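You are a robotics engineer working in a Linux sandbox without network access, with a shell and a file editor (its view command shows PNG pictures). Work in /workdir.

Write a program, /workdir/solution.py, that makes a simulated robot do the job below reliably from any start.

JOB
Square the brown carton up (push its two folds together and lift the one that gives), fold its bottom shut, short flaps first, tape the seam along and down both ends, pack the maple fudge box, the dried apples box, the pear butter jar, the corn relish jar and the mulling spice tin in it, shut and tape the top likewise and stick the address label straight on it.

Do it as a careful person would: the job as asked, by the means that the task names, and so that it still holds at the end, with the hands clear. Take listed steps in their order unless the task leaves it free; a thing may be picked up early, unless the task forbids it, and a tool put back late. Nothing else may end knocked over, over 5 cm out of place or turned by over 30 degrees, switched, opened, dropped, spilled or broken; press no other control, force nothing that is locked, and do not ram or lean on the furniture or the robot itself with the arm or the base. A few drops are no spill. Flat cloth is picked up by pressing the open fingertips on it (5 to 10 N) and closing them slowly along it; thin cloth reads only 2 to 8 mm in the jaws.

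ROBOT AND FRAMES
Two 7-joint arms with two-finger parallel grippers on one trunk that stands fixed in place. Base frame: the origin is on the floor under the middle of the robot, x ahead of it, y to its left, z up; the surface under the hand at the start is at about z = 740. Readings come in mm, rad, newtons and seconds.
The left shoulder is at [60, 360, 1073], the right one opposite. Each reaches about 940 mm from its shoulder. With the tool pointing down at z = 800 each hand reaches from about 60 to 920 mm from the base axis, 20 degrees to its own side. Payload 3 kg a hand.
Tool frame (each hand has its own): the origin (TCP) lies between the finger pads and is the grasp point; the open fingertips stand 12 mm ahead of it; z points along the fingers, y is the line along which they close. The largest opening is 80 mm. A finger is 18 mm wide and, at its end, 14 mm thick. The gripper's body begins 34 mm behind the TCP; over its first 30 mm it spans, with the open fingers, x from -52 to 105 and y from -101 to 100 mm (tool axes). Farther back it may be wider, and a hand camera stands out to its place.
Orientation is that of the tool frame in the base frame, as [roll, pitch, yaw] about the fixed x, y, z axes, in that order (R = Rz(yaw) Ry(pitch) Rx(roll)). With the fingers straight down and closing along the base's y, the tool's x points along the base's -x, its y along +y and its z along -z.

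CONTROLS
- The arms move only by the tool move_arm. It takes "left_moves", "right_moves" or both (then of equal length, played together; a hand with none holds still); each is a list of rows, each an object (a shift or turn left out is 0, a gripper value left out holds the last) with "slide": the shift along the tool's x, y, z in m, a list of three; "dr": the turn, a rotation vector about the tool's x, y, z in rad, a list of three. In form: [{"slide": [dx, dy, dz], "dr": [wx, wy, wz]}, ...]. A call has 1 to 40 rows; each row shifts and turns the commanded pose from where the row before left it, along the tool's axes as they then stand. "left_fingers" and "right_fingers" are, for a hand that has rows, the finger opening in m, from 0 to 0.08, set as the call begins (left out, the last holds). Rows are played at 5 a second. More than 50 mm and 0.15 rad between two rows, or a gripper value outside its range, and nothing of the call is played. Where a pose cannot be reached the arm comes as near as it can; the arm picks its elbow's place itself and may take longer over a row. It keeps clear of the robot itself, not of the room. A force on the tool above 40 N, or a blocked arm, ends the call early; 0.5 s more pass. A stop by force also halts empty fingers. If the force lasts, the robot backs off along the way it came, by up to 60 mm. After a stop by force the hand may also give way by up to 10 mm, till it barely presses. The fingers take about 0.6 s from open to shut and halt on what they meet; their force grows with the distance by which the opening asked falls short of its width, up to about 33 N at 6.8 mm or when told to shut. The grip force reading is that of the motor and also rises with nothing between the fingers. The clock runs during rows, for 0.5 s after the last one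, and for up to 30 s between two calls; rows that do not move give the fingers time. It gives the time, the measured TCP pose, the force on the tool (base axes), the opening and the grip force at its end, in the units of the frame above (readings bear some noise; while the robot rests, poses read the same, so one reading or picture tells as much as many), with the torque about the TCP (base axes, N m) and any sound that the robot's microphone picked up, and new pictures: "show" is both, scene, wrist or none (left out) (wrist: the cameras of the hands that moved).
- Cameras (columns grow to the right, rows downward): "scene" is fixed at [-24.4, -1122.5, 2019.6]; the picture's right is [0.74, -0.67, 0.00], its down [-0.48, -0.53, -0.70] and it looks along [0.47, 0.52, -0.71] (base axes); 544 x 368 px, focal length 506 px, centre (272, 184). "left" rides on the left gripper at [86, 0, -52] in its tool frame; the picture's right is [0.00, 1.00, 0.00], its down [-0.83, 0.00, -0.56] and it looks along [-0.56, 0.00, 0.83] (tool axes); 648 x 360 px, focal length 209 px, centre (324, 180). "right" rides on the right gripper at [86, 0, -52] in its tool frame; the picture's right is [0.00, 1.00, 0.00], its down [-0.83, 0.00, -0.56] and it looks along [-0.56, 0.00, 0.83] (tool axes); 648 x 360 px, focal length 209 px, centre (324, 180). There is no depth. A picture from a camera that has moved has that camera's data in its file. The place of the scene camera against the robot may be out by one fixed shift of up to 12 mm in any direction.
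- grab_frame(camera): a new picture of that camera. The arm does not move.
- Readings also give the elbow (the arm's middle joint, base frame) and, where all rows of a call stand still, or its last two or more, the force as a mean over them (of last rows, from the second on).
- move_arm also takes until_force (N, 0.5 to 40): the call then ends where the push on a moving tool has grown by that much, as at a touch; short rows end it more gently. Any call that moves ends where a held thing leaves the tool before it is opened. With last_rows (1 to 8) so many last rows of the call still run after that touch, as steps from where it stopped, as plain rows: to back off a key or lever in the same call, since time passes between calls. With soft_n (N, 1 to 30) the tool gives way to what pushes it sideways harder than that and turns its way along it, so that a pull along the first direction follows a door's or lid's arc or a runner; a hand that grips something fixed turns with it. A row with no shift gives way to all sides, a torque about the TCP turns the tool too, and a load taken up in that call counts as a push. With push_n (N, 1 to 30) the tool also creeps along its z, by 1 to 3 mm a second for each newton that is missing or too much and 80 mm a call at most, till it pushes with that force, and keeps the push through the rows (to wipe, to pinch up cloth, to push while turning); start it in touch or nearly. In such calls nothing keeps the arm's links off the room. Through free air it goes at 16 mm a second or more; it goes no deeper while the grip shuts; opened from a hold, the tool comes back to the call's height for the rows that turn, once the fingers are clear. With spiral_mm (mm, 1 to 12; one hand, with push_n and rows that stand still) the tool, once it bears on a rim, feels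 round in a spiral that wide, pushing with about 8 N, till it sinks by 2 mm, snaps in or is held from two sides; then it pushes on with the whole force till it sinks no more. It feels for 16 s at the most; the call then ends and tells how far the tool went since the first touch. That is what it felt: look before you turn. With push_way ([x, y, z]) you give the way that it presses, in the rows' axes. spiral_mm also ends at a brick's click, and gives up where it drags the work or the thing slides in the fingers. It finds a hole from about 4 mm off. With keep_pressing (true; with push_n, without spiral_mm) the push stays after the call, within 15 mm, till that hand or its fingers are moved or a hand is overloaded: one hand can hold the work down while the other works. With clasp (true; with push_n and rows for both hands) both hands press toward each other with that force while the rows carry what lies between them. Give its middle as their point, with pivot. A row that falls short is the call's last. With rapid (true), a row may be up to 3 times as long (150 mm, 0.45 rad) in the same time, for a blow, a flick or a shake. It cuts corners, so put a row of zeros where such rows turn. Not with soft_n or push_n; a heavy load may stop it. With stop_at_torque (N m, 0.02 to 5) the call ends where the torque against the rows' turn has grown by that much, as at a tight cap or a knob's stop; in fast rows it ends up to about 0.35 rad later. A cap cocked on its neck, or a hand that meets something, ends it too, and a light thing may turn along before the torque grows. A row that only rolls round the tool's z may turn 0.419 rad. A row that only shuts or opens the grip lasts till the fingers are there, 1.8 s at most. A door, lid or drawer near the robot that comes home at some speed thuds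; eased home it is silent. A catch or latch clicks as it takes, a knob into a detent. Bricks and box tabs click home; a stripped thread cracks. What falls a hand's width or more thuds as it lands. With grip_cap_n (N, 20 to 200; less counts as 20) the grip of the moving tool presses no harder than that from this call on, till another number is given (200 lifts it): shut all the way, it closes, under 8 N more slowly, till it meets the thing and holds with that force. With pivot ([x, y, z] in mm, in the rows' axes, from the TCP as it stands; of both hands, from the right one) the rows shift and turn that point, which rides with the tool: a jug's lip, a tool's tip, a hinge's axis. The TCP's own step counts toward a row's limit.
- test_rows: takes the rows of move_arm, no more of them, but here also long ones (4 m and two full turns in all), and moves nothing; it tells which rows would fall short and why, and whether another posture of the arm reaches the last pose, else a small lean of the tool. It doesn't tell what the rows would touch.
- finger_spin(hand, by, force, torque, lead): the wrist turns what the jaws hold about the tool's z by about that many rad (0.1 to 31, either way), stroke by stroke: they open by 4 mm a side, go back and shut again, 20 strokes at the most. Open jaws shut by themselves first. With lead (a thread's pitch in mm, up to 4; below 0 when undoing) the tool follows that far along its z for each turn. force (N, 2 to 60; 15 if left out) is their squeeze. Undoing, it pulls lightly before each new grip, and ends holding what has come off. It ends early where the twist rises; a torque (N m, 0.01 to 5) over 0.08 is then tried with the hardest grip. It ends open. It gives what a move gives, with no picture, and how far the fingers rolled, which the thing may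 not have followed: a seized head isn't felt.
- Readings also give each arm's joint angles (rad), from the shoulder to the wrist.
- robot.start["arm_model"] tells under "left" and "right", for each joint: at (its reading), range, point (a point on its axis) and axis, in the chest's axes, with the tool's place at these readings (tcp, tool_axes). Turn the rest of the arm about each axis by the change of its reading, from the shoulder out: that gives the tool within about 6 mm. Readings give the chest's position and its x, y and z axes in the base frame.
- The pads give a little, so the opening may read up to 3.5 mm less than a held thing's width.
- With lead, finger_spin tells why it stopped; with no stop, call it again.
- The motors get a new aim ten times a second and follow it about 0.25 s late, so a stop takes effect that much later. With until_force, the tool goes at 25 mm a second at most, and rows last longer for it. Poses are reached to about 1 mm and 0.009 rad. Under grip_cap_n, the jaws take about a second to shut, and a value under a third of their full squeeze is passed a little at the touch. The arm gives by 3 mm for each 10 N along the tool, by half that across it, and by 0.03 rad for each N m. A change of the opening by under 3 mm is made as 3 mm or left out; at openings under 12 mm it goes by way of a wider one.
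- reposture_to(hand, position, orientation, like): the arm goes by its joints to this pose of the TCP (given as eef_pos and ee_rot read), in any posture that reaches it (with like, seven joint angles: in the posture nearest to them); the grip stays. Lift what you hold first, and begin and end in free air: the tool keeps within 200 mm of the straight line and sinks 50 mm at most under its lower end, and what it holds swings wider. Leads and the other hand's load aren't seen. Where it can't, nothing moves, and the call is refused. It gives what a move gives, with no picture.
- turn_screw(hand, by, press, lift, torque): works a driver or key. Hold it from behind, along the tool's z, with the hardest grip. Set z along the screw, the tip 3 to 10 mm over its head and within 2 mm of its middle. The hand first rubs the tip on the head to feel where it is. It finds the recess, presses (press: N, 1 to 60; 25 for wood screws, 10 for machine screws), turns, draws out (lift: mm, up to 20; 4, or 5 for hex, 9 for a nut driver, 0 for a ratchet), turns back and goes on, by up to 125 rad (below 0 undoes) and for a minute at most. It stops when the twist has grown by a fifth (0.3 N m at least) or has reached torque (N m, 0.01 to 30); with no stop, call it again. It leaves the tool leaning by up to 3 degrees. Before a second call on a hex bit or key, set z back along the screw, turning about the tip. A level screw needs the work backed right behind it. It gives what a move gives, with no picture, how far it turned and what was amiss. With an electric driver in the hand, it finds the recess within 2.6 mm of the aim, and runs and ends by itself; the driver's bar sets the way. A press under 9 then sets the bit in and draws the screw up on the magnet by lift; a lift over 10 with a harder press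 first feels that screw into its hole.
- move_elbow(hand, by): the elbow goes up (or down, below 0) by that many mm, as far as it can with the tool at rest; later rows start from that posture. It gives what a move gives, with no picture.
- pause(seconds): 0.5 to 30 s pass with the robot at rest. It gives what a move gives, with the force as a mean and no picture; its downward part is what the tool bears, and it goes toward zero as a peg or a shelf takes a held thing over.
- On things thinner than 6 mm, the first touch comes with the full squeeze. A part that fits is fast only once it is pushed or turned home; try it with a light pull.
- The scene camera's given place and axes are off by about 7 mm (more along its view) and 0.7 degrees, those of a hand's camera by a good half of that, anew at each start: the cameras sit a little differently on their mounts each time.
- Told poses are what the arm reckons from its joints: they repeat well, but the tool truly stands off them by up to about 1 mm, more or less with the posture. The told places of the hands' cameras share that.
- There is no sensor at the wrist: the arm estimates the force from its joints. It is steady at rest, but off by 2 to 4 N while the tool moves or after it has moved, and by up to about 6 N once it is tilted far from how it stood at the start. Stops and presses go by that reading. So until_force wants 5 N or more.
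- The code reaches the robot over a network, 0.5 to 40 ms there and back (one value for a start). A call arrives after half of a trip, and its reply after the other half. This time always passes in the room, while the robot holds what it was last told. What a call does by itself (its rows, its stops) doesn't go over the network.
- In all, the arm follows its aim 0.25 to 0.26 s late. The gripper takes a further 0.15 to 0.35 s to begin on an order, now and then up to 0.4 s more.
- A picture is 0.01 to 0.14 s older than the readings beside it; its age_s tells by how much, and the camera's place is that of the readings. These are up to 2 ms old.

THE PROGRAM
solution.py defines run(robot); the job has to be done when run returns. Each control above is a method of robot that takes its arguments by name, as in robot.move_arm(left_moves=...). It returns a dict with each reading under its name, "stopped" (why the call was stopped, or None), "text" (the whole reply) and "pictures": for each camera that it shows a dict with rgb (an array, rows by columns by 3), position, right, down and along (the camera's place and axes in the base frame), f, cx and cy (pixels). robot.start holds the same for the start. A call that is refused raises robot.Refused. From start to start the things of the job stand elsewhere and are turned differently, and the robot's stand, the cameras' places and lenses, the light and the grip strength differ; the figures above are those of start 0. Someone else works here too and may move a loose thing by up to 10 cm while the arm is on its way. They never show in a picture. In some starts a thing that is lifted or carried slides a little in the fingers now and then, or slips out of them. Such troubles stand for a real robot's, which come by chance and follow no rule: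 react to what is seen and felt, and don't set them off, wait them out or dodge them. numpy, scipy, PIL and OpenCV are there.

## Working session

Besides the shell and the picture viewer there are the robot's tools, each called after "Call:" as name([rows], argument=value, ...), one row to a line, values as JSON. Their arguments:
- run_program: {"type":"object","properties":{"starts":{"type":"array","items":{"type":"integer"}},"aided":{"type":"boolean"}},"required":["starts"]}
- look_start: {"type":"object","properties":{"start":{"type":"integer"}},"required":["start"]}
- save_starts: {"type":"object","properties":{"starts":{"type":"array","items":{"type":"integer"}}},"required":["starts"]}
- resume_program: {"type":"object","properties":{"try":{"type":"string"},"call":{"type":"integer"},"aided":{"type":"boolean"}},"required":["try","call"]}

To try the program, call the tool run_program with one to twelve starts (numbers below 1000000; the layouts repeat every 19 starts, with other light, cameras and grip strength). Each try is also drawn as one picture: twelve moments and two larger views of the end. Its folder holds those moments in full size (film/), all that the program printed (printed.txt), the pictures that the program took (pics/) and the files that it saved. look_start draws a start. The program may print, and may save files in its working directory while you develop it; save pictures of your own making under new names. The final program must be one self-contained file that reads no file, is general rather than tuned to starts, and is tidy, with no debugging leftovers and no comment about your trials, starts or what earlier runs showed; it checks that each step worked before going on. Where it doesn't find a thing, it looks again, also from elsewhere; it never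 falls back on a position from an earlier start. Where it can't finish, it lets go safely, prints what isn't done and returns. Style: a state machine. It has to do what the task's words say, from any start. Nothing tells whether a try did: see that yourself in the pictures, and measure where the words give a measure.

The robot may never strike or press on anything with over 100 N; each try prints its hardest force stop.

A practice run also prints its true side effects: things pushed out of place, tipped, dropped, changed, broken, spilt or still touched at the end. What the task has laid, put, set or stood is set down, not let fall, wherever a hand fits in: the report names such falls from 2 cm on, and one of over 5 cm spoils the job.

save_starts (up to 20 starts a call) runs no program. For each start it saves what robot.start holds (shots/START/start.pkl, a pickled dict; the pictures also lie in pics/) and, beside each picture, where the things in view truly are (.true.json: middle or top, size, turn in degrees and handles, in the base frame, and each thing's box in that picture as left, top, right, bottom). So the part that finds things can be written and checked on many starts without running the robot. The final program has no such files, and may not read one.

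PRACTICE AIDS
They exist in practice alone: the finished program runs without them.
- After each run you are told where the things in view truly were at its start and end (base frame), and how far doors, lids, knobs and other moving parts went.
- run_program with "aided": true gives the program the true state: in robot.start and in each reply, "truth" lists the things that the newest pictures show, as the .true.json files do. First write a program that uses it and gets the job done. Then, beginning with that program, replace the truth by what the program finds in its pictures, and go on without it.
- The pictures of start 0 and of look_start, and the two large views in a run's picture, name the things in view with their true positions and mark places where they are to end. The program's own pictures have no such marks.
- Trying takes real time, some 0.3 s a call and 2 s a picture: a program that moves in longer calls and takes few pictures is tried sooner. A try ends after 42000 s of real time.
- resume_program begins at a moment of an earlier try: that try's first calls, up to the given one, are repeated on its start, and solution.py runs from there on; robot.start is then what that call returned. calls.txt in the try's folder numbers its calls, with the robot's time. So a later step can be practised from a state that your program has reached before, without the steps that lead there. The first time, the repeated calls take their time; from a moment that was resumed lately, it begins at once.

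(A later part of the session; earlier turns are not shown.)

```bash
cd /workdir && cat src/70_job.py | head -c 29000
```

```text
# ---------------------------------------------------------------- the job

ENDS = {LEFT: NEAR_END, RIGHT: FAR_END}
SIDES = {LEFT: LEFT_SIDE, RIGHT: RIGHT_SIDE}
STEPS = ("square the carton up", "fold the bottom shut", "tape the bottom", "pack the goods",
         "fold the top shut", "tape the top", "stick the label on")
PATIENCE = 5
LABEL_Y = -28.0
# The least angle at which short flaps stay out of the way of the long ones.
SHORT_FLAPS_SET = 47
# How the hands come down beside the carton to clasp it: height, dip and gap.
CLASP_WAY = ((250, 55, 70), (190, 35, 45), (134, 20, 20), (104, 16, 12))
# Where the roller is (x, height, lean) when the left camera looks at the gun.
GUN_SHOWN = (-70, 38, -10)


def nip(frame, along, height, pitch=40.0):
    """The pose with the fingertips at the edge of a sheet that runs along the x of a frame."""
    s, c = sin_cos(pitch)
    return tips_at(frame.at(along, 0, height), axes(frame.R[:, 0] * c - EZ * s, frame.R[:, 1]))


def clasp(frame, height, rolled, dip, gap):
    """The poses of two hands whose fingertips are a gap away from the long walls."""
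    across = frame.R[:, 1]
    reach = HALF_WIDE + BOARD + gap + 9 * abs(sin_cos(dip)[0])
    return {hand: tips_at(frame.at(0, side * reach, height),
                          turn(across, -rolled) @ down(yaw_of(-side * across), 90 - dip))
            for hand, side in ((LEFT, -1), (RIGHT, 1))}


class Job(Skills):
    """The state machine: each state does one step, checks it and gives the name of the next."""

    def __init__(self, robot):
        super().__init__(robot)
        self.state = self.resume = "survey"
        self.troubles = collections.Counter()
        self.visits = collections.Counter()
        self.done = set()
        self.shots, self.tools = [], []

    def step(self):
        """Runs one state. After a mishap the job goes on at the state that resume names."""
        state = self.state
        self.visits[state] += 1
        if state != "recover":
            self.resume = state
        try:
            require(self.visits[state] <= 30, "the step does not come to an end")
            self.state = getattr(self, state)()
        except (Trouble, self.body.robot.Refused) as trouble:
            print("%s: %s" % (state.replace("_", " "), trouble))
            self.troubles[state] += 1
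            self.state = "recover" if self.troubles[state] <= PATIENCE else "give_up"

    def recover(self):
        """Gets the hands free and looks where everything is now, from other places if it has to.

        While only the gun makes trouble, the left hand stays on the flaps.
        """
        if self.resume in ("check_flaps", "fetch_gun", "stow_gun"):
            self.let_go([RIGHT])
            return self.resume
        self.let_go()
        if self.layout:
            self.look_round([STATIONS[(k - self.troubles["recover"]) % len(STATIONS)] for k in range(3)])
        return self.resume

    def give_up(self):
        with contextlib.suppress(Trouble, self.body.robot.Refused):
            self.let_go()
        return "report"

    def report(self):
        missing = [step for step in STEPS if step not in self.done]
        print("Not done: " + "; ".join(missing) if missing else "The parcel is done.")

    # ---- making room

    def survey(self):
        """Looks at the table, from one more place each time, and plans where the work is done."""
        seen = len(self.shots) // 2
        for station in STATIONS[seen:max(3, seen + 1)]:
            self.shots += self.visit(station)
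            self.tools += [(self.body.pose(hand), self.body.width(hand)) for hand in HANDS]
        require(self.eyes.calibrate(self.shots, self.tools), "the cameras do not see the finger pads")
        views = [self.eyes.develop(shot) for shot in self.shots]
        front, left = find_table_edges(views)
        area = front, 950, -500, left
        label, flat = find_label(views, area), find_flat_carton(views, area)
        gun = find_gun(views, (front, 950, -900, -300))
        require(label and flat and gun, "the label, the carton or the tape gun is not in sight")
        taken, goods = feeder_solids(label) + gun_solids(gun), the_goods()
        for good in goods:
            _, good.frame = find_good(views, good.shape, area, taken)
            require(good.frame, "the %s is not in sight" % good.name)
            taken += good.solids()
        self.layout = Layout(self.body, (front, left), label, gun, flat, goods)
        self.shots = []
        return "clear"

    def clear(self):
        """Moves one good out of the way, till all stand where they can be packed from."""
        goods = [good for good in self.layout.goods if not self.layout.is_ready(good)]
        if not goods:
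            return "drag"
        self.make_ready(sorted(goods, key=lambda good: -good.frame.p[1]))
        return "clear"

    def drag(self):
        """Draws the flat carton to where its near flaps stand out over the table's edge."""
        layout, body = self.layout, self.body

        def palm(frame, height):
            return tips_at(frame.at(110, 0, height), down(frame.yaw + 90))

        self.stand_by(LEFT)
        top = 2 * HALF_WIDE * sin_cos(self.opened)[0]
        self.travel({RIGHT: palm(layout.flat, top + 155)}, fingers={RIGHT: 80})
        self.see_lying(self.eyes.look(RIGHT), [self.opened], 110)
        off = layout.flat_site.inv() @ layout.flat
        if abs(off.p[0]) < 12 and abs(off.p[1]) < 5 and abs(off.yaw) < 3:
            return "square" if self.opened < 14 else "stand"
        body.go(RIGHT, palm(layout.flat, top + 67))
        if self.see_lying(self.eyes.look(RIGHT), [self.opened], 110):
            require(body.go(RIGHT, palm(layout.flat, 22), step=10, until_force=20), "the fingers met something")
            body.go(RIGHT, palm(layout.flat, 5), step=4)
            path = drag_path(layout.flat, layout.flat_site, layout.obstacles())
            body.go(RIGHT, *(palm(frame, 5) for frame in path), step=12, swing=3)
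            layout.flat = layout.flat_site
            body.go(RIGHT, palm(layout.flat, top + 45), step=15)
            if self.opened > 8:
                body.go(RIGHT, palm(layout.flat, top + 155))
                self.see_lying(self.eyes.look(RIGHT), np.arange(2, self.opened + 5, 8), 60)
        return "drag"

    # ---- squaring up

    def at_fold(self, hand, x, height, tilt=0.0):
        """The pose with the fingertips against a fold of the lying carton."""
        flat = self.layout.flat
        return tips_at(flat.at(x, 0, height), down(flat.yaw + (180 if hand == RIGHT else 0), tilt), edge=-9)

    def lifting_fold(self, opened, inward=0.0, under=22.0):
        """The pose that has the right fold raised by an angle, the fingertips some way under it."""
        s, c = sin_cos(opened)
        radius = np.interp(opened, (80, 100), (150, 140))
        lower = np.interp(opened, (75, 100), (under, -3))
        return self.at_fold(RIGHT, HALF_LONG - inward + radius * c + BOARD * s, radius * s - lower)

    def square(self):
        """Pushes the two folds together and lifts the right one, which gives."""
        body = self.body

        def push(keys, **options):
            return body.follow({LEFT: [self.at_fold(LEFT, *left) for left, _ in keys],
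                                RIGHT: [self.at_fold(RIGHT, *right) for _, right in keys]}, **options)

        def arc(angles):
            tilts = [min(28, angle / 2) for angle in angles]
            inward = np.interp(angles, (18, 30, 45), (12, 7, 5))
            body.follow({LEFT: [self.at_fold(LEFT, -110, 1 + 9 * tilt / 28, tilt) for tilt in tilts],
                         RIGHT: [self.lifting_fold(*key, 7) for key in zip(angles, inward)]}, step=12, swing=4)

        self.resume = "clear"
        self.travel({LEFT: self.at_fold(LEFT, -122, 70), RIGHT: self.at_fold(RIGHT, 272, 70)},
                    fingers=dict.fromkeys(HANDS, 60))
        if not self.see_lying(self.eyes.look(*HANDS), [self.opened], 110):
            return "drag"
        require(push([((-122, 70), (272, 70)), ((-120, 6), (270, 6))], step=10, until_force=12),
                "the fingers met something beside the carton")
        push([((-112, 3, -1), (260, 2, 2)), ((-108, -2, -1), (254, 2, 2)), ((-108, -2, -1), (224, 2, 2))], step=2)
        require(body.force(RIGHT) @ self.layout.flat.R[:, 0] > 12, "the folds are not between the hands")
        push([((-108, 0.3 * tilt - 2, tilt), (224, height, -tilt)) for height, tilt in
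              ((2, 0), (6, 0), (10, 1), (15, 2), (20, 3), (25, 4), (30, 6), (40, 9))], step=2, swing=1)
        arc(np.arange(21, 76, 3))
        arc(np.arange(72, 23, -3))
        push([((-125, 12, 10), (262, 58, 0)), ((-135, 140, 0), (280, 140, 0))], step=15)
        self.see_lying(self.eyes.look(*HANDS), np.arange(2, 50, 6))
        require(self.opened > 14, "the carton has not opened")
        return "stand"

    def stand(self):
        """Holds the carton by a flap, bends it past square so that it stays open, and stands it up."""
        layout, body = self.layout, self.body

        def pinch(inside):
            flat = layout.flat
            return Pose(flat.at(35, inside - LONG_HINGE - FLAP, 2), axes(flat.R[:, 1], -flat.R[:, 0]))

        self.resume = "clear"
        self.travel({LEFT: self.at_fold(LEFT, -135, 160), RIGHT: self.at_fold(RIGHT, 280, 140)})
        body.go(LEFT, pinch(-55).raised(900), pinch(-30), opening=28)
        body.settle(LEFT)
        self.see_lying(self.eyes.look(*HANDS), self.opened + np.array([-4, 0, 4]))
        require(pinch(10 + TIP).p[0] < layout.front - 2, "the flap does not stand out over the table's edge")
        self.pinch_flap(LEFT, pinch(-24), pinch(10))
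        outward = layout.flat.R[:, 0]
        first = self.lifting_fold(self.opened).moved(outward * 15)
        body.go(RIGHT, first.moved(outward * 15 + EZ * 60), first, step=20, opening=60)
        body.go(RIGHT, *map(self.lifting_fold, np.linspace(self.opened, 135, 22)), step=15)
        body.wait(8)
        body.go(RIGHT, *map(self.lifting_fold, range(130, 59, -5)), step=15)
        body.go(RIGHT, body.aim[RIGHT].moved(outward * 50), body.aim[RIGHT].moved(outward * 130 + EZ * 80))
        self.see_lying(self.eyes.look(RIGHT), np.arange(20, 105, 6))
        require(self.opened > 60, "the carton does not stay open")
        self.stand_by(RIGHT)

        grip, hinge = body.aim[LEFT], -outward
        body.shift(LEFT, EZ * 80, step=12)
        body.go(LEFT, *(Pose(grip.p + shift, turn(hinge, angle) @ grip.R)
                        for shift, angle in (((16, 30, 208), 45), ((36, 50, 288), 90))), step=15, swing=4)
        site = layout.first_site

        def hanging(height, lean):
            s, c = sin_cos(self.opened)
            R = turn(site.R[:, 0], lean) @ down(FIRST_YAW + 178)
            return Pose(site.at(HALF_WIDE * c - 42, HALF_WIDE * s + 3, height), R)

        body.go(LEFT, hanging(285, 3), step=15, swing=5)
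        require(body.width(LEFT) > 2, "the carton has slipped out")
        self.carton, self.resume = Carton(site, self.opened), "bottom_short"
        body.go(LEFT, hanging(258, 3), hanging(251, 0), step=4, until_force=8)
        body.grip(LEFT, 30)
        body.go(LEFT, hanging(330, 0))
        return "bottom_short"

    # ---- shutting

    def bottom_short(self):
        """Pushes both short flaps down at once, from the ends, which also keeps the carton square."""
        carton, body, site = self.carton, self.body, self.layout.first_site

        def pushing(angle, radius, tilt=68):
            return {hand: self.on_flap(end, angle, radius, tilt) for hand, end in ENDS.items()}

        self.watch(dict.fromkeys(ENDS.values(), (-10, 90)), range(-4, 5))
        if min(carton.upper[end] for end in ENDS.values()) > SHORT_FLAPS_SET:
            require(abs(carton.skew - 90) < 8, "the carton is not square")
            self.done.add("square the carton up")
            return "turn"
        if not within(carton.frame, site, 28, 4):
            self.carry_by_flap(RIGHT_SIDE, site)
        elif self.approach(pushing(-28, 125, 20), dict.fromkeys(HANDS, 60)):
            body.together([pushing(-28, 125, 20), pushing(-26, 62)], step=20)
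            body.together([pushing(*key) for key in ((-8, 57), (14, 56), (30, 38), (50, 37), (70, 36),
                                                     (90, 34), (105, 32, 65), (118, 30, 61))], step=5)
            body.together([pushing(90, 32), pushing(40, 42), pushing(-25, 72, 55), pushing(-26, 140, 20)], step=20)
            carton.skew, carton.upper[FAR_END], carton.upper[NEAR_END] = 89, 55, 55
        return "bottom_short"

    def turn(self):
        """Takes the carton to where it is taped, and past that by what shutting it will turn it back."""
        site = self.layout.tape_site @ level(0, 5, 0, 2.5)
        if within(self.carton.frame, site, 12, 2):
            return "long_flaps"
        self.carry_by_flap(RIGHT_SIDE, site)
        return "turn"

    def hook(self, angle, radius):
        """The pose that has one left finger on the left flap and the other over the right one."""
        finger = self.carton.frame.R[:, 1] * (40 + np.clip(angle / 3, 0, 4))
        return tips_at(self.carton.on_flap(LEFT_SIDE, angle, radius, 62) + finger,
                       down(self.carton.inward(NEAR_END), 28), edge=9)

    def long_flaps(self):
        """Folds the long flaps over the short ones, and leaves the left hand on them."""
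        carton, body, hook = self.carton, self.body, self.hook

        def over_short_flaps(height):
            return self.on_top(LEFT_SIDE, 0, -42, height)

        def right_flap(keys):
            return [self.on_flap(RIGHT_SIDE, *key, -28, 9 if key[0] > -40 else None) for key in keys]

        def left_flap(keys):
            return [self.on_flap(LEFT_SIDE, *key, 20) for key in keys]

        if min(carton.upper[side] for side in SIDES.values()) > 35:
            return "shut_again"
        if not self.approach({LEFT: over_short_flaps(110), RIGHT: right_flap([(-50, 170, 40)])[0]},
                             {LEFT: 80, RIGHT: 70}):
            return "long_flaps"
        if carton.upper[RIGHT_SIDE] < -15:
            keys = [(-95, 120, 55), (-98, 58, 60), (-75, 56, 62), (-50, 58, 68), (-25, 54, 74), (0, 62, 78)]
        else:
            keys = [(-30, 100, 65), (-22, 72, 78), (0, 68, 78)]
        keys += [(15, 62, 78), (30, 57, 78), (45, 53, 78), (62, 49, 82), (78, 45, 86), (94, 42, 89)]
        body.go(RIGHT, *right_flap(keys[:2]), step=30)
        if carton.upper[LEFT_SIDE] < 20:
            body.go(LEFT, over_short_flaps(110), over_short_flaps(55), step=30)
            body.go(LEFT, over_short_flaps(-7), step=8)
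        body.go(RIGHT, *right_flap(keys[2:]), step=6)
        body.go(LEFT, over_short_flaps(120), step=20)
        if carton.upper[LEFT_SIDE] < -15:
            body.go(LEFT, *left_flap([(-40, 170, 20), (-95, 120, 50), (-98, 58, 55)]), step=30)
            body.go(LEFT, *left_flap([(angle, 56, 55) for angle in (-75, -50, -25, 0, 25)] + [(50, 52, 55)]), step=8)
            body.go(LEFT, *left_flap([(0, 80, 50), (-10, 130, 30)]), step=30)
        body.go(LEFT, hook(-8, 125), hook(-20, 66), step=30)
        body.go(LEFT, *(hook(*key) for key in ((0, 64), (20, 60), (45, 52), (70, 44), (92, 40))), step=6)
        across = carton.frame.R[:, 1]
        body.go(RIGHT, *(body.aim[RIGHT].moved(EZ * 8 + across * out) for out in (3, 73)), step=30)
        body.shift(LEFT, EZ * -7, step=4)
        if not within(carton.frame, self.layout.tape_site, 20, 5):
            body.shift(RIGHT, across * 130)
        return "check_flaps"

    def shut_again(self):
        """Presses both long flaps down from above, once they have been folded."""
        shut = self.hook(92, 40)
        self.resume = "long_flaps"
        if not self.approach({LEFT: shut.moved(EZ * 90), RIGHT: self.beside()}, dict.fromkeys(HANDS, 80)):
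            return "shut_again"
        self.body.go(LEFT, shut.moved(EZ * 45), step=20)
        self.body.go(LEFT, shut.moved(EZ * -7), step=5)
        return "check_flaps"

    def check_flaps(self):
        """With the left hand on the flaps, draws the carton to where it is taped and measures it."""
        carton, body = self.carton, self.body
        self.resume, carton.upper = "long_flaps", list(SHUT)
        self.press_flaps()
        if not within(carton.frame, self.layout.tape_site, 20, 5):
            self.draw_along(LEFT, self.layout.tape_site)
        body.travel({RIGHT: self.watch_pose(RIGHT)}, TABLE + carton.top + 100, fingers={RIGHT: 80})
        self.see_carton(self.eyes.look(*HANDS), dict.fromkeys(SIDES.values(), (-30, 93)))
        require(min(carton.upper) > (60 if carton.taped else 75), "a long flap is not down")
        carton.upper = list(SHUT)
        self.done.add("fold the %s shut" % carton.upper_end)
        self.stand_by(RIGHT)
        return "fetch_gun"

    # ---- taping

    def fetch_gun(self):
        """Lifts the tape gun, after towing it nearer if it lies out of reach."""
        self.look_at_gun()
        if not self.hand_reaches(self.layout.gun @ GUN_GRIP):
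            self.tow_gun(next(self.gun_places()))
        elif self.lift_gun():
            return "hang_gun"
        return "fetch_gun"

    def hang_gun(self):
        """Turns the roller downward, and undoes the gun's droop by laying its side against the carton."""
        body = self.body
        self.resume = "check_flaps"
        self.press_flaps()
        body.go(RIGHT, GUN_READY @ self.gun_grip, step=15, swing=4)
        self.swing_gun(self.gun_beside(65))
        self.hanging_joints = body.joints(RIGHT)
        body.go(RIGHT, self.gun_beside(-2), step=5)
        body.go(RIGHT, self.gun_beside(15), self.gun_beside(15).moved(EZ * 65), step=15)
        return "start_tape"

    def start_tape(self):
        """Rolls the tape up the far end, listening whether it comes off the roll, and over the edge."""
        carton, body = self.carton, self.body
        self.resume = "long_flaps" if self.troubles["start_tape"] % 2 else "check_flaps"
        self.roll(GUN_SHOWN, step=20)
        self.see_gun_hanging(self.eyes.look(LEFT))
        width = body.width(RIGHT)
        lean = next((lean for lean in range(-56, -30, 4) if body.can_go(
            RIGHT, self.roller_pose(-140, 20, lean), self.roller_pose(-140, -LEG, lean - 1))), -30)
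        self.roll((-138, 20, lean), (-138, -LEG, lean), step=15)
        self.roll((-134, -LEG, lean))
        touch = self.bear_on((-130, -LEG), lean, (1, 0), SIDE_GIVE, 3)
        self.gun_grip = self.gun_grip.moved(-EX * (touch + ROLLER_OUT) / sin_cos(lean)[0])
        require(any(self.climb(lean, width, aside) for aside in (0, 0, -5, 10)), "the tape does not come off the roll")
        carton.taped = True
        body.sounds.clear()
        clear = ROLLER_RADIUS + TWIST_SAG * max(0, body.width(RIGHT) - width)
        self.roll((4 - ROLLER_OUT, clear, lean), (-104, clear + 4, 0.6 * lean), (-97, 17, -10))
        depth = ROLLER_RADIUS + USUAL_DEPTH - self.bear_on((-97, 13), -10, (0, -1), END_GIVE, 5)
        slid = USUAL_DEPTH - self.roll_pressing([(x, ROLLER_RADIUS, -10, 90) for x in (-92, -82, -60)], depth)
        require(body.sounds["rip"] and not body.sounds["snap"], "the tape has not come over the edge")
        self.gun_grip = self.gun_grip.moved(-EX * slid)
        carton.frame = carton.frame @ Pose(-EX * slid * sin_cos(lean)[0])
        return "run_tape"

    def run_tape(self):
        """Runs the tape along the seam and down the near end, and cuts it."""
        body, top = self.body, ROLLER_RADIUS
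        seam, across, _ = self.carton.frame.R.T
        self.resume = "long_flaps"
        depth = self.roll_pressing([(x, top, -10, 90) for x in (-30, -4)], USUAL_DEPTH)

        body.shift(LEFT, EZ * 35 + seam * 20, step=8)
        body.settle(LEFT)
        body.shift(LEFT, seam * 20 - across * 140, opening=20)
        body.go(LEFT, *(self.on_top(LEFT_SIDE, 30, *key, 55) for key in ((-110, 40), (-62, 12))), step=30)
        body.go(LEFT, self.on_top(LEFT_SIDE, 30, -62, -9, 55), step=4)

        stretch = [(x, top, lean, 90) for x, lean in ((18, -5), (38, 0), (63, 8), (83, 14), (98, 20))]
        depth = self.roll_pressing(stretch, depth)
        self.roll((112, top - depth, 30), (123, 2, 45), (125, -6, 65), (125, -8, 86))
        near = self.bear_on((121, -8), 86, (-1, 0), END_GIVE, 4)
        stretch = [(near, height, 86, 180) for height in (-12, -22, -38, -56)]
        near += USUAL_DEPTH - self.roll_pressing(stretch, USUAL_DEPTH)
        self.roll((near - 6, -56, 52))
        body.sounds.clear()
        for lean in (44, 39, 35, 31, 27):
            self.roll((near - 6 + (44 - lean) * 0.3, -56, lean), swing=2)
            if body.sounds["snap"]:
                return "stow_gun"
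        raise Trouble("the tape has not been cut")

    def stow_gun(self):
        """Brings the tape gun back to its place."""
        layout = self.layout
        if self.gun_grip:
            self.return_gun()
        self.look_at_gun()
        if all(within(layout.gun @ part, layout.gun_home @ part, 34, 12) for part in (Pose(), Pose(EX * 130))):
            self.gun_stowed = True
            return "check_tape"
        if within(layout.gun, layout.gun_home, 150, 40) or not self.hand_reaches(layout.gun @ GUN_GRIP):
            self.tow_gun(layout.gun_home)
        else:
            self.lift_gun()
        return "stow_gun"

    def check_tape(self):
        """Takes the hand off the flaps, and looks whether the tape covers the seam and reaches down both ends."""
        carton, step = self.carton, "tape the " + self.carton.upper_end
        self.body.go(LEFT, self.body.aim[LEFT].ahead(-30), step=8)
        self.stand_by(*HANDS)
        seam, *ends = carton.tape_shown(self.watch())
        self.visits[step] += 1
        if seam > 0.85 and min(ends) > 0.6:
            self.done.add(step)
        elif self.visits[step] < 3:
            print("A stretch of tape is missing.")
            return "long_flaps"
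        return "label" if carton.lower == SHUT else "flip"

    # ---- packing

    def swivel(self):
        """Pushes the carton's far end round, so that the left hand reaches its side."""
        carton, body = self.carton, self.body

        def pushing(frame, height, dip, gap):
            return clasp(frame @ Pose(-EX * 45), height, 0, dip, gap)[RIGHT]

        self.stand_by(LEFT)
        if self.approach({RIGHT: pushing(carton.frame, *CLASP_WAY[0])}, {RIGHT: 80}):
            body.go(RIGHT, *(pushing(carton.frame, *key) for key in CLASP_WAY), step=15)
            frames = [carton.frame.swung(carton.frame.at(140, 0, 0), EZ, angle) for angle in (0, 5, 10, 15)]
            body.go(RIGHT, *(pushing(frame, *CLASP_WAY[-1][:2], 0) for frame in frames), step=4)
            carton.frame = frames[-1]
            body.go(RIGHT, *(pushing(carton.frame, *key) for key in CLASP_WAY[::-1]), step=15)
            self.watch()
        return "flip"

    def flip(self):
        """Takes the carton between the fingertips of both hands and rolls it over."""
        carton, body = self.carton, self.body
        (low, dip, _), squeeze = CLASP_WAY[-1], -4.0
        high = carton.top - BOARD / 2 - low

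        def way_down():
            return [clasp(carton.frame, height, 0, *key) for height, *key in CLASP_WAY]

        left = [poses[LEFT] for poses in way_down()]
        if not all(body.reaches(LEFT, pose, 15) for pose in (left[0].raised(self.free_height), *left)):
            return "swivel"
        if not self.approach(way_down()[0], dict.fromkeys(HANDS, 80)):
            return "flip"
        start, goal = carton.frame, self.layout.pack_site
        body.together(way_down()[1:], step=15)
        body.settle(*HANDS)
        body.together([clasp(start, low, 0, dip, squeeze)], step=4)
        body.together([clasp(start, low + 40, 0, dip, squeeze)], step=6)
        body.together([clasp(start.toward(goal, min(1, rolled / 60)),
                             np.interp(rolled, (0, 40, 100, 180), (low + 40, 190, 180, high + 40)),
                             rolled, np.interp(rolled, (0, 90), (dip, -dip)), squeeze)
                       for rolled in range(10, 181, 10)], step=12, swing=4)
        body.together([clasp(goal, high, 180, -dip, squeeze)], step=6)
        body.together([clasp(goal, high, 180, -dip, 10)], step=4)
        carton.frame, carton.skew, carton.upper, carton.lower = goal, 180 - carton.skew, list(STRAIGHT), SHUT
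        carton.taped, self.resume = False, "fold_out"
        body.together([clasp(goal, 150, 180, -25, 50), clasp(goal, 300, 180, -55, 110)])
        self.stand_by(*HANDS)
        self.watch(skews=range(-2, 3))
        return "fold_out"

    def fold_out(self):
        """Bends the long flaps outward, so that a hand fits into the carton."""
        carton, body = self.carton, self.body

        def spreading(angle, radius):
            edge = np.interp(angle, (-100, -50), (-9, 9))
            return {hand: tips_at(carton.on_flap(side, angle, radius, face=-1), down(carton.inward(side), 15), edge)
                    for hand, side in SIDES.items()}

        site, room = self.layout.pack_site, clearance(pack_room(carton.frame), self.layout.obstacles())
        if not within(carton.frame, site, *((25, 8) if room > 2 else (6, 2))):
            self.carry_by_flap(RIGHT_SIDE, site)
            return "fold_out"
        if not self.approach(spreading(6, 115), dict.fromkeys(HANDS, 60)):
            return "fold_out"
        body.together([spreading(6, 115), spreading(8, 60)], step=15)
        body.together([spreading(*key) for key in ((0, 60), (-20, 58), (-45, 55), (-70, 52), (-90, 50),
                                                   (-105, 48), (-120, 46), (-135, 45), (-155, 45))], step=6)
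        body.together([spreading(*key) for key in ((-120, 50), (-90, 55), (-60, 70), (-50, 130))], step=10)
        carton.upper = [-78, 0, -78, 0]
        self.watch(dict.fromkeys(SIDES.values(), (-110, 10)))
        require(max(carton.upper[side] for side in SIDES.values()) < -62, "a long flap has not stayed out")
        return "pack"

    def pack(self):
        """Puts the next good into the carton."""
        carton, body = self.carton, self.body
        good = next((good for good in self.layout.goods if not good.packed), None)
        if good is None:
            self.done.add("pack the goods")
            return "top_short"
        if not within(carton.frame, self.layout.pack_site, 25, 8):
            in_the_way = self.layout.goods_in(open_carton(self.layout.pack_site))
            if in_the_way:
                self.make_ready(in_the_way)
            else:
                self.carry_by_flap(FAR_END, self.layout.pack_site)
            return "pack"
        grasp = self.layout.packing_grasp(good, self.carton_room())
        if grasp is None:
            self.make_ready([good])
            return "pack"
        self.travel({RIGHT: self.beside()}, fingers={RIGHT: 80})
        if not self.take(LEFT, good, grasp):
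            return "pack"
        x, y, pitch = SLOTS[good.name]
        facing = FAR_END if x > 0 else NEAR_END
        lowest = 82 + abs(pitch) / 4
        entry = carton.on_flap(LEFT_SIDE, carton.upper[LEFT_SIDE], FLAP)[2] - TABLE + 12 + good.shape.height

        def carried(x, y, height):
            pose = grasp_pose(good, carton.frame @ Pose((x, y, 0)), grasp._replace(yaw=carton.inward(facing)))
            return pose.raised(TABLE + height)

        def over_slot(height, along=0, inward=0):
            outward = np.interp(height, (lowest, lowest + 14), (0, 6)) if y < 0 else 0
            return carried(x + along, y - outward - np.sign(y) * inward, height)

        def gets_down(*way):
            body.go(LEFT, over_slot(entry, *way), step=20)
            body.settle(LEFT)
            if body.go(LEFT, over_slot(lowest + 26, *way), step=5, until_force=8):
                body.go(LEFT, over_slot(lowest + 14, *way), over_slot(lowest, *way), step=3, until_force=15)
            return body.pose(LEFT).p[2] < TABLE + lowest + 5

        spots = (carton.frame.at(along, across, 0) for across in (-225, -260, -295) for along in (-10, 25, -45))
        self.carry_low(LEFT, [body.aim[LEFT].moved(spot - good.frame.p) for spot in spots], (25,))
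        from_x, from_y, _ = carton.frame.inv() @ body.aim[LEFT].p
        body.travel({LEFT: carried(from_x / 2 if from_y < -150 else from_x, min(from_y, -150), entry)},
                    TABLE + entry, step=30)
        body.go(LEFT, carried(x / 4, -135, entry), carried(x / 2, y, entry), over_slot(entry), step=30)
        require(self.see_carton(self.eyes.look(*HANDS, hidden=self.load(LEFT))), "the carton has been moved")
        require(any(gets_down(*way) for way in ((0, 0), (0, 4), (-7, 2), (7, 2))), "the %s does not go in" % good.name)
        self.release(LEFT, 4)
        good.packed = True
        body.go(LEFT, body.aim[LEFT].raised(TABLE + 125), step=10)
        body.go(LEFT, body.aim[LEFT].r
```

```bash
cd /workdir && cat src/70_job.py | tail -c +28900
```

```text
    body.go(LEFT, body.aim[LEFT].raised(TABLE + 125), step=10)
        body.go(LEFT, body.aim[LEFT].raised(self.free_height))
        return "pack"

    def top_short(self):
        """Folds both short flaps down at once from above, so far that they stay low."""
        carton, body = self.carton, self.body

        def pushing(angle, radius):
            return {LEFT: self.on_flap(NEAR_END, angle, radius, 28),
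                    RIGHT: self.on_flap(FAR_END, angle, radius, np.interp(angle, (-15, 20), (-4, 4)))}

        self.watch(dict.fromkeys(SIDES.values(), (-110, -40)))
        if not self.approach(pushing(-10, 115), dict.fromkeys(HANDS, 50)):
            return "top_short"
        body.together([pushing(-10, 115), pushing(-14, 60)], step=15)
        body.together([pushing(*key) for key in ((0, 58), (20, 56), (45, 50), (70, 42), (90, 34),
                                                 (105, 30), (120, 30))], step=6)
        body.together([pushing(*key) for key in ((90, 28), (40, 40), (-10, 80), (-15, 130))], step=15)
        carton.upper[FAR_END] = carton.upper[NEAR_END] = 55
        self.watch(dict.fromkeys(ENDS.values(), (0, 90)))
        require(min(carton.upper[end] for end in ENDS.values()) > SHORT_FLAPS_SET, "a short flap has not stayed down")
        return "long_flaps"

    # ---- the label

    def label(self):
        """Peels the label off its feeder and lays it on the carton, along the seam."""
        layout, carton, body = self.layout, self.carton, self.body
        lane = [part for key in ((-8, LABEL_HIGH + 18), (11, LABEL_HIGH))
                for part in hand_solids(20, nip(layout.label, *key))]
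        if clearance(lane, self.carton_room()) < 10:
            return "shift_carton"
        self.travel({LEFT: nip(layout.label, -50, LABEL_HIGH + 90, 45), RIGHT: self.beside()},
                    fingers={LEFT: 80, RIGHT: 80})
        if not self.see_label(self.eyes.look(*HANDS)):
            return "label"
        sheet = layout.label.moved(EZ * LABEL_HIGH)
        body.go(LEFT, nip(sheet, -20, 45), step=20, opening=20)
        body.go(LEFT, nip(sheet, -8, 18), nip(sheet, 11, 0), step=5)
        body.grip(LEFT, 0)
        peeled = [nip(sheet, 23 + run - (11 + run) / 2, (11 + run) * 0.866) for run in (30, 60, 95)]
        body.go(LEFT, *peeled, nip(sheet, 40, 130), step=4)
        self.see_carton(self.eyes.look(RIGHT))
        place = carton.frame @ level(LABEL_LONG / 2, LABEL_Y, carton.top, 180)
        body.go(LEFT, nip(sheet, 40, 160), nip(place, 42, 120), step=20, swing=4)
        body.settle(LEFT)
        body.go(LEFT, *(nip(place, *key) for key in ((42, 70), (38, 60), (28, 45), (20, 28), (15, 18))), step=4)
        body.grip(LEFT, 8)
        self.resume = "wipe"
        body.go(LEFT, nip(place, -10, 20), step=4)
        body.go(LEFT, nip(place, -40, 60), step=8)
        body.go(LEFT, self.on_top(NEAR_END, 70, LABEL_Y, 70, 30))
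        return "wipe"

    def shift_carton(self):
        """Draws the shut carton out of the way of the hand that takes the label."""
        carton, body, layout = self.carton, self.body, self.layout
        lane = hand_solids(20, nip(layout.label, -8, LABEL_HIGH + 18))
        sites = [level(layout.front + 110, y, TABLE, 180) for y in range(-100, -400, -15)]
        self.stand_by(LEFT)
        if self.approach({RIGHT: self.on_top(NEAR_END, 0, 0, 70)}, {RIGHT: 80}):
            body.go(RIGHT, self.on_top(NEAR_END, 0, 0, 8), step=20)
            body.go(RIGHT, self.on_top(NEAR_END, 0, 0, -6), step=4)
            self.draw_along(RIGHT, max(sites, key=lambda site: clearance(lane, carton.solids(site), 35.0)))
            body.shift(RIGHT, EZ * 65, step=15)
            self.watch()
        return "label"

    def wipe(self):
        """Holds the carton, presses the label down from its middle to both ends, and checks how it lies."""
        carton, body = self.carton, self.body

        def finger(x, height):
            return self.on_top(NEAR_END, x, LABEL_Y, height, 30)

        def holding(height):
            return self.on_top(RIGHT_SIDE, 0, 66, height, 65)

        body.travel({LEFT: finger(0, 30), RIGHT: holding(15)}, TABLE + carton.top + 80, fingers={LEFT: 0, RIGHT: 60})
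        body.go(RIGHT, holding(-6), step=4)
        for opening in (0, 26, 48):
            body.grip(LEFT, opening)
            for end in (-1, 1):
                body.go(LEFT, finger(0, 8), finger(0, -3), finger(end * 60, -3), step=5)
                body.go(LEFT, finger(end * 60, 14), finger(0, 14), step=20)
        body.together([{LEFT: finger(0, 80), RIGHT: holding(60)}], step=15)
        sheet = carton.find_label(self.watch())
        self.resume = "label"
        require(sheet, "the label is not on the carton")
        if abs(sheet.yaw) > 5:
            print("The label is %.0f degrees askew." % abs(sheet.yaw))
        self.done.add("stick the label on")
        return "finish"

    def finish(self):
        self.stand_by(*HANDS)
        return "report"


def run(robot):
    job = Job(robot)
    while job.state:
        job.step()
```

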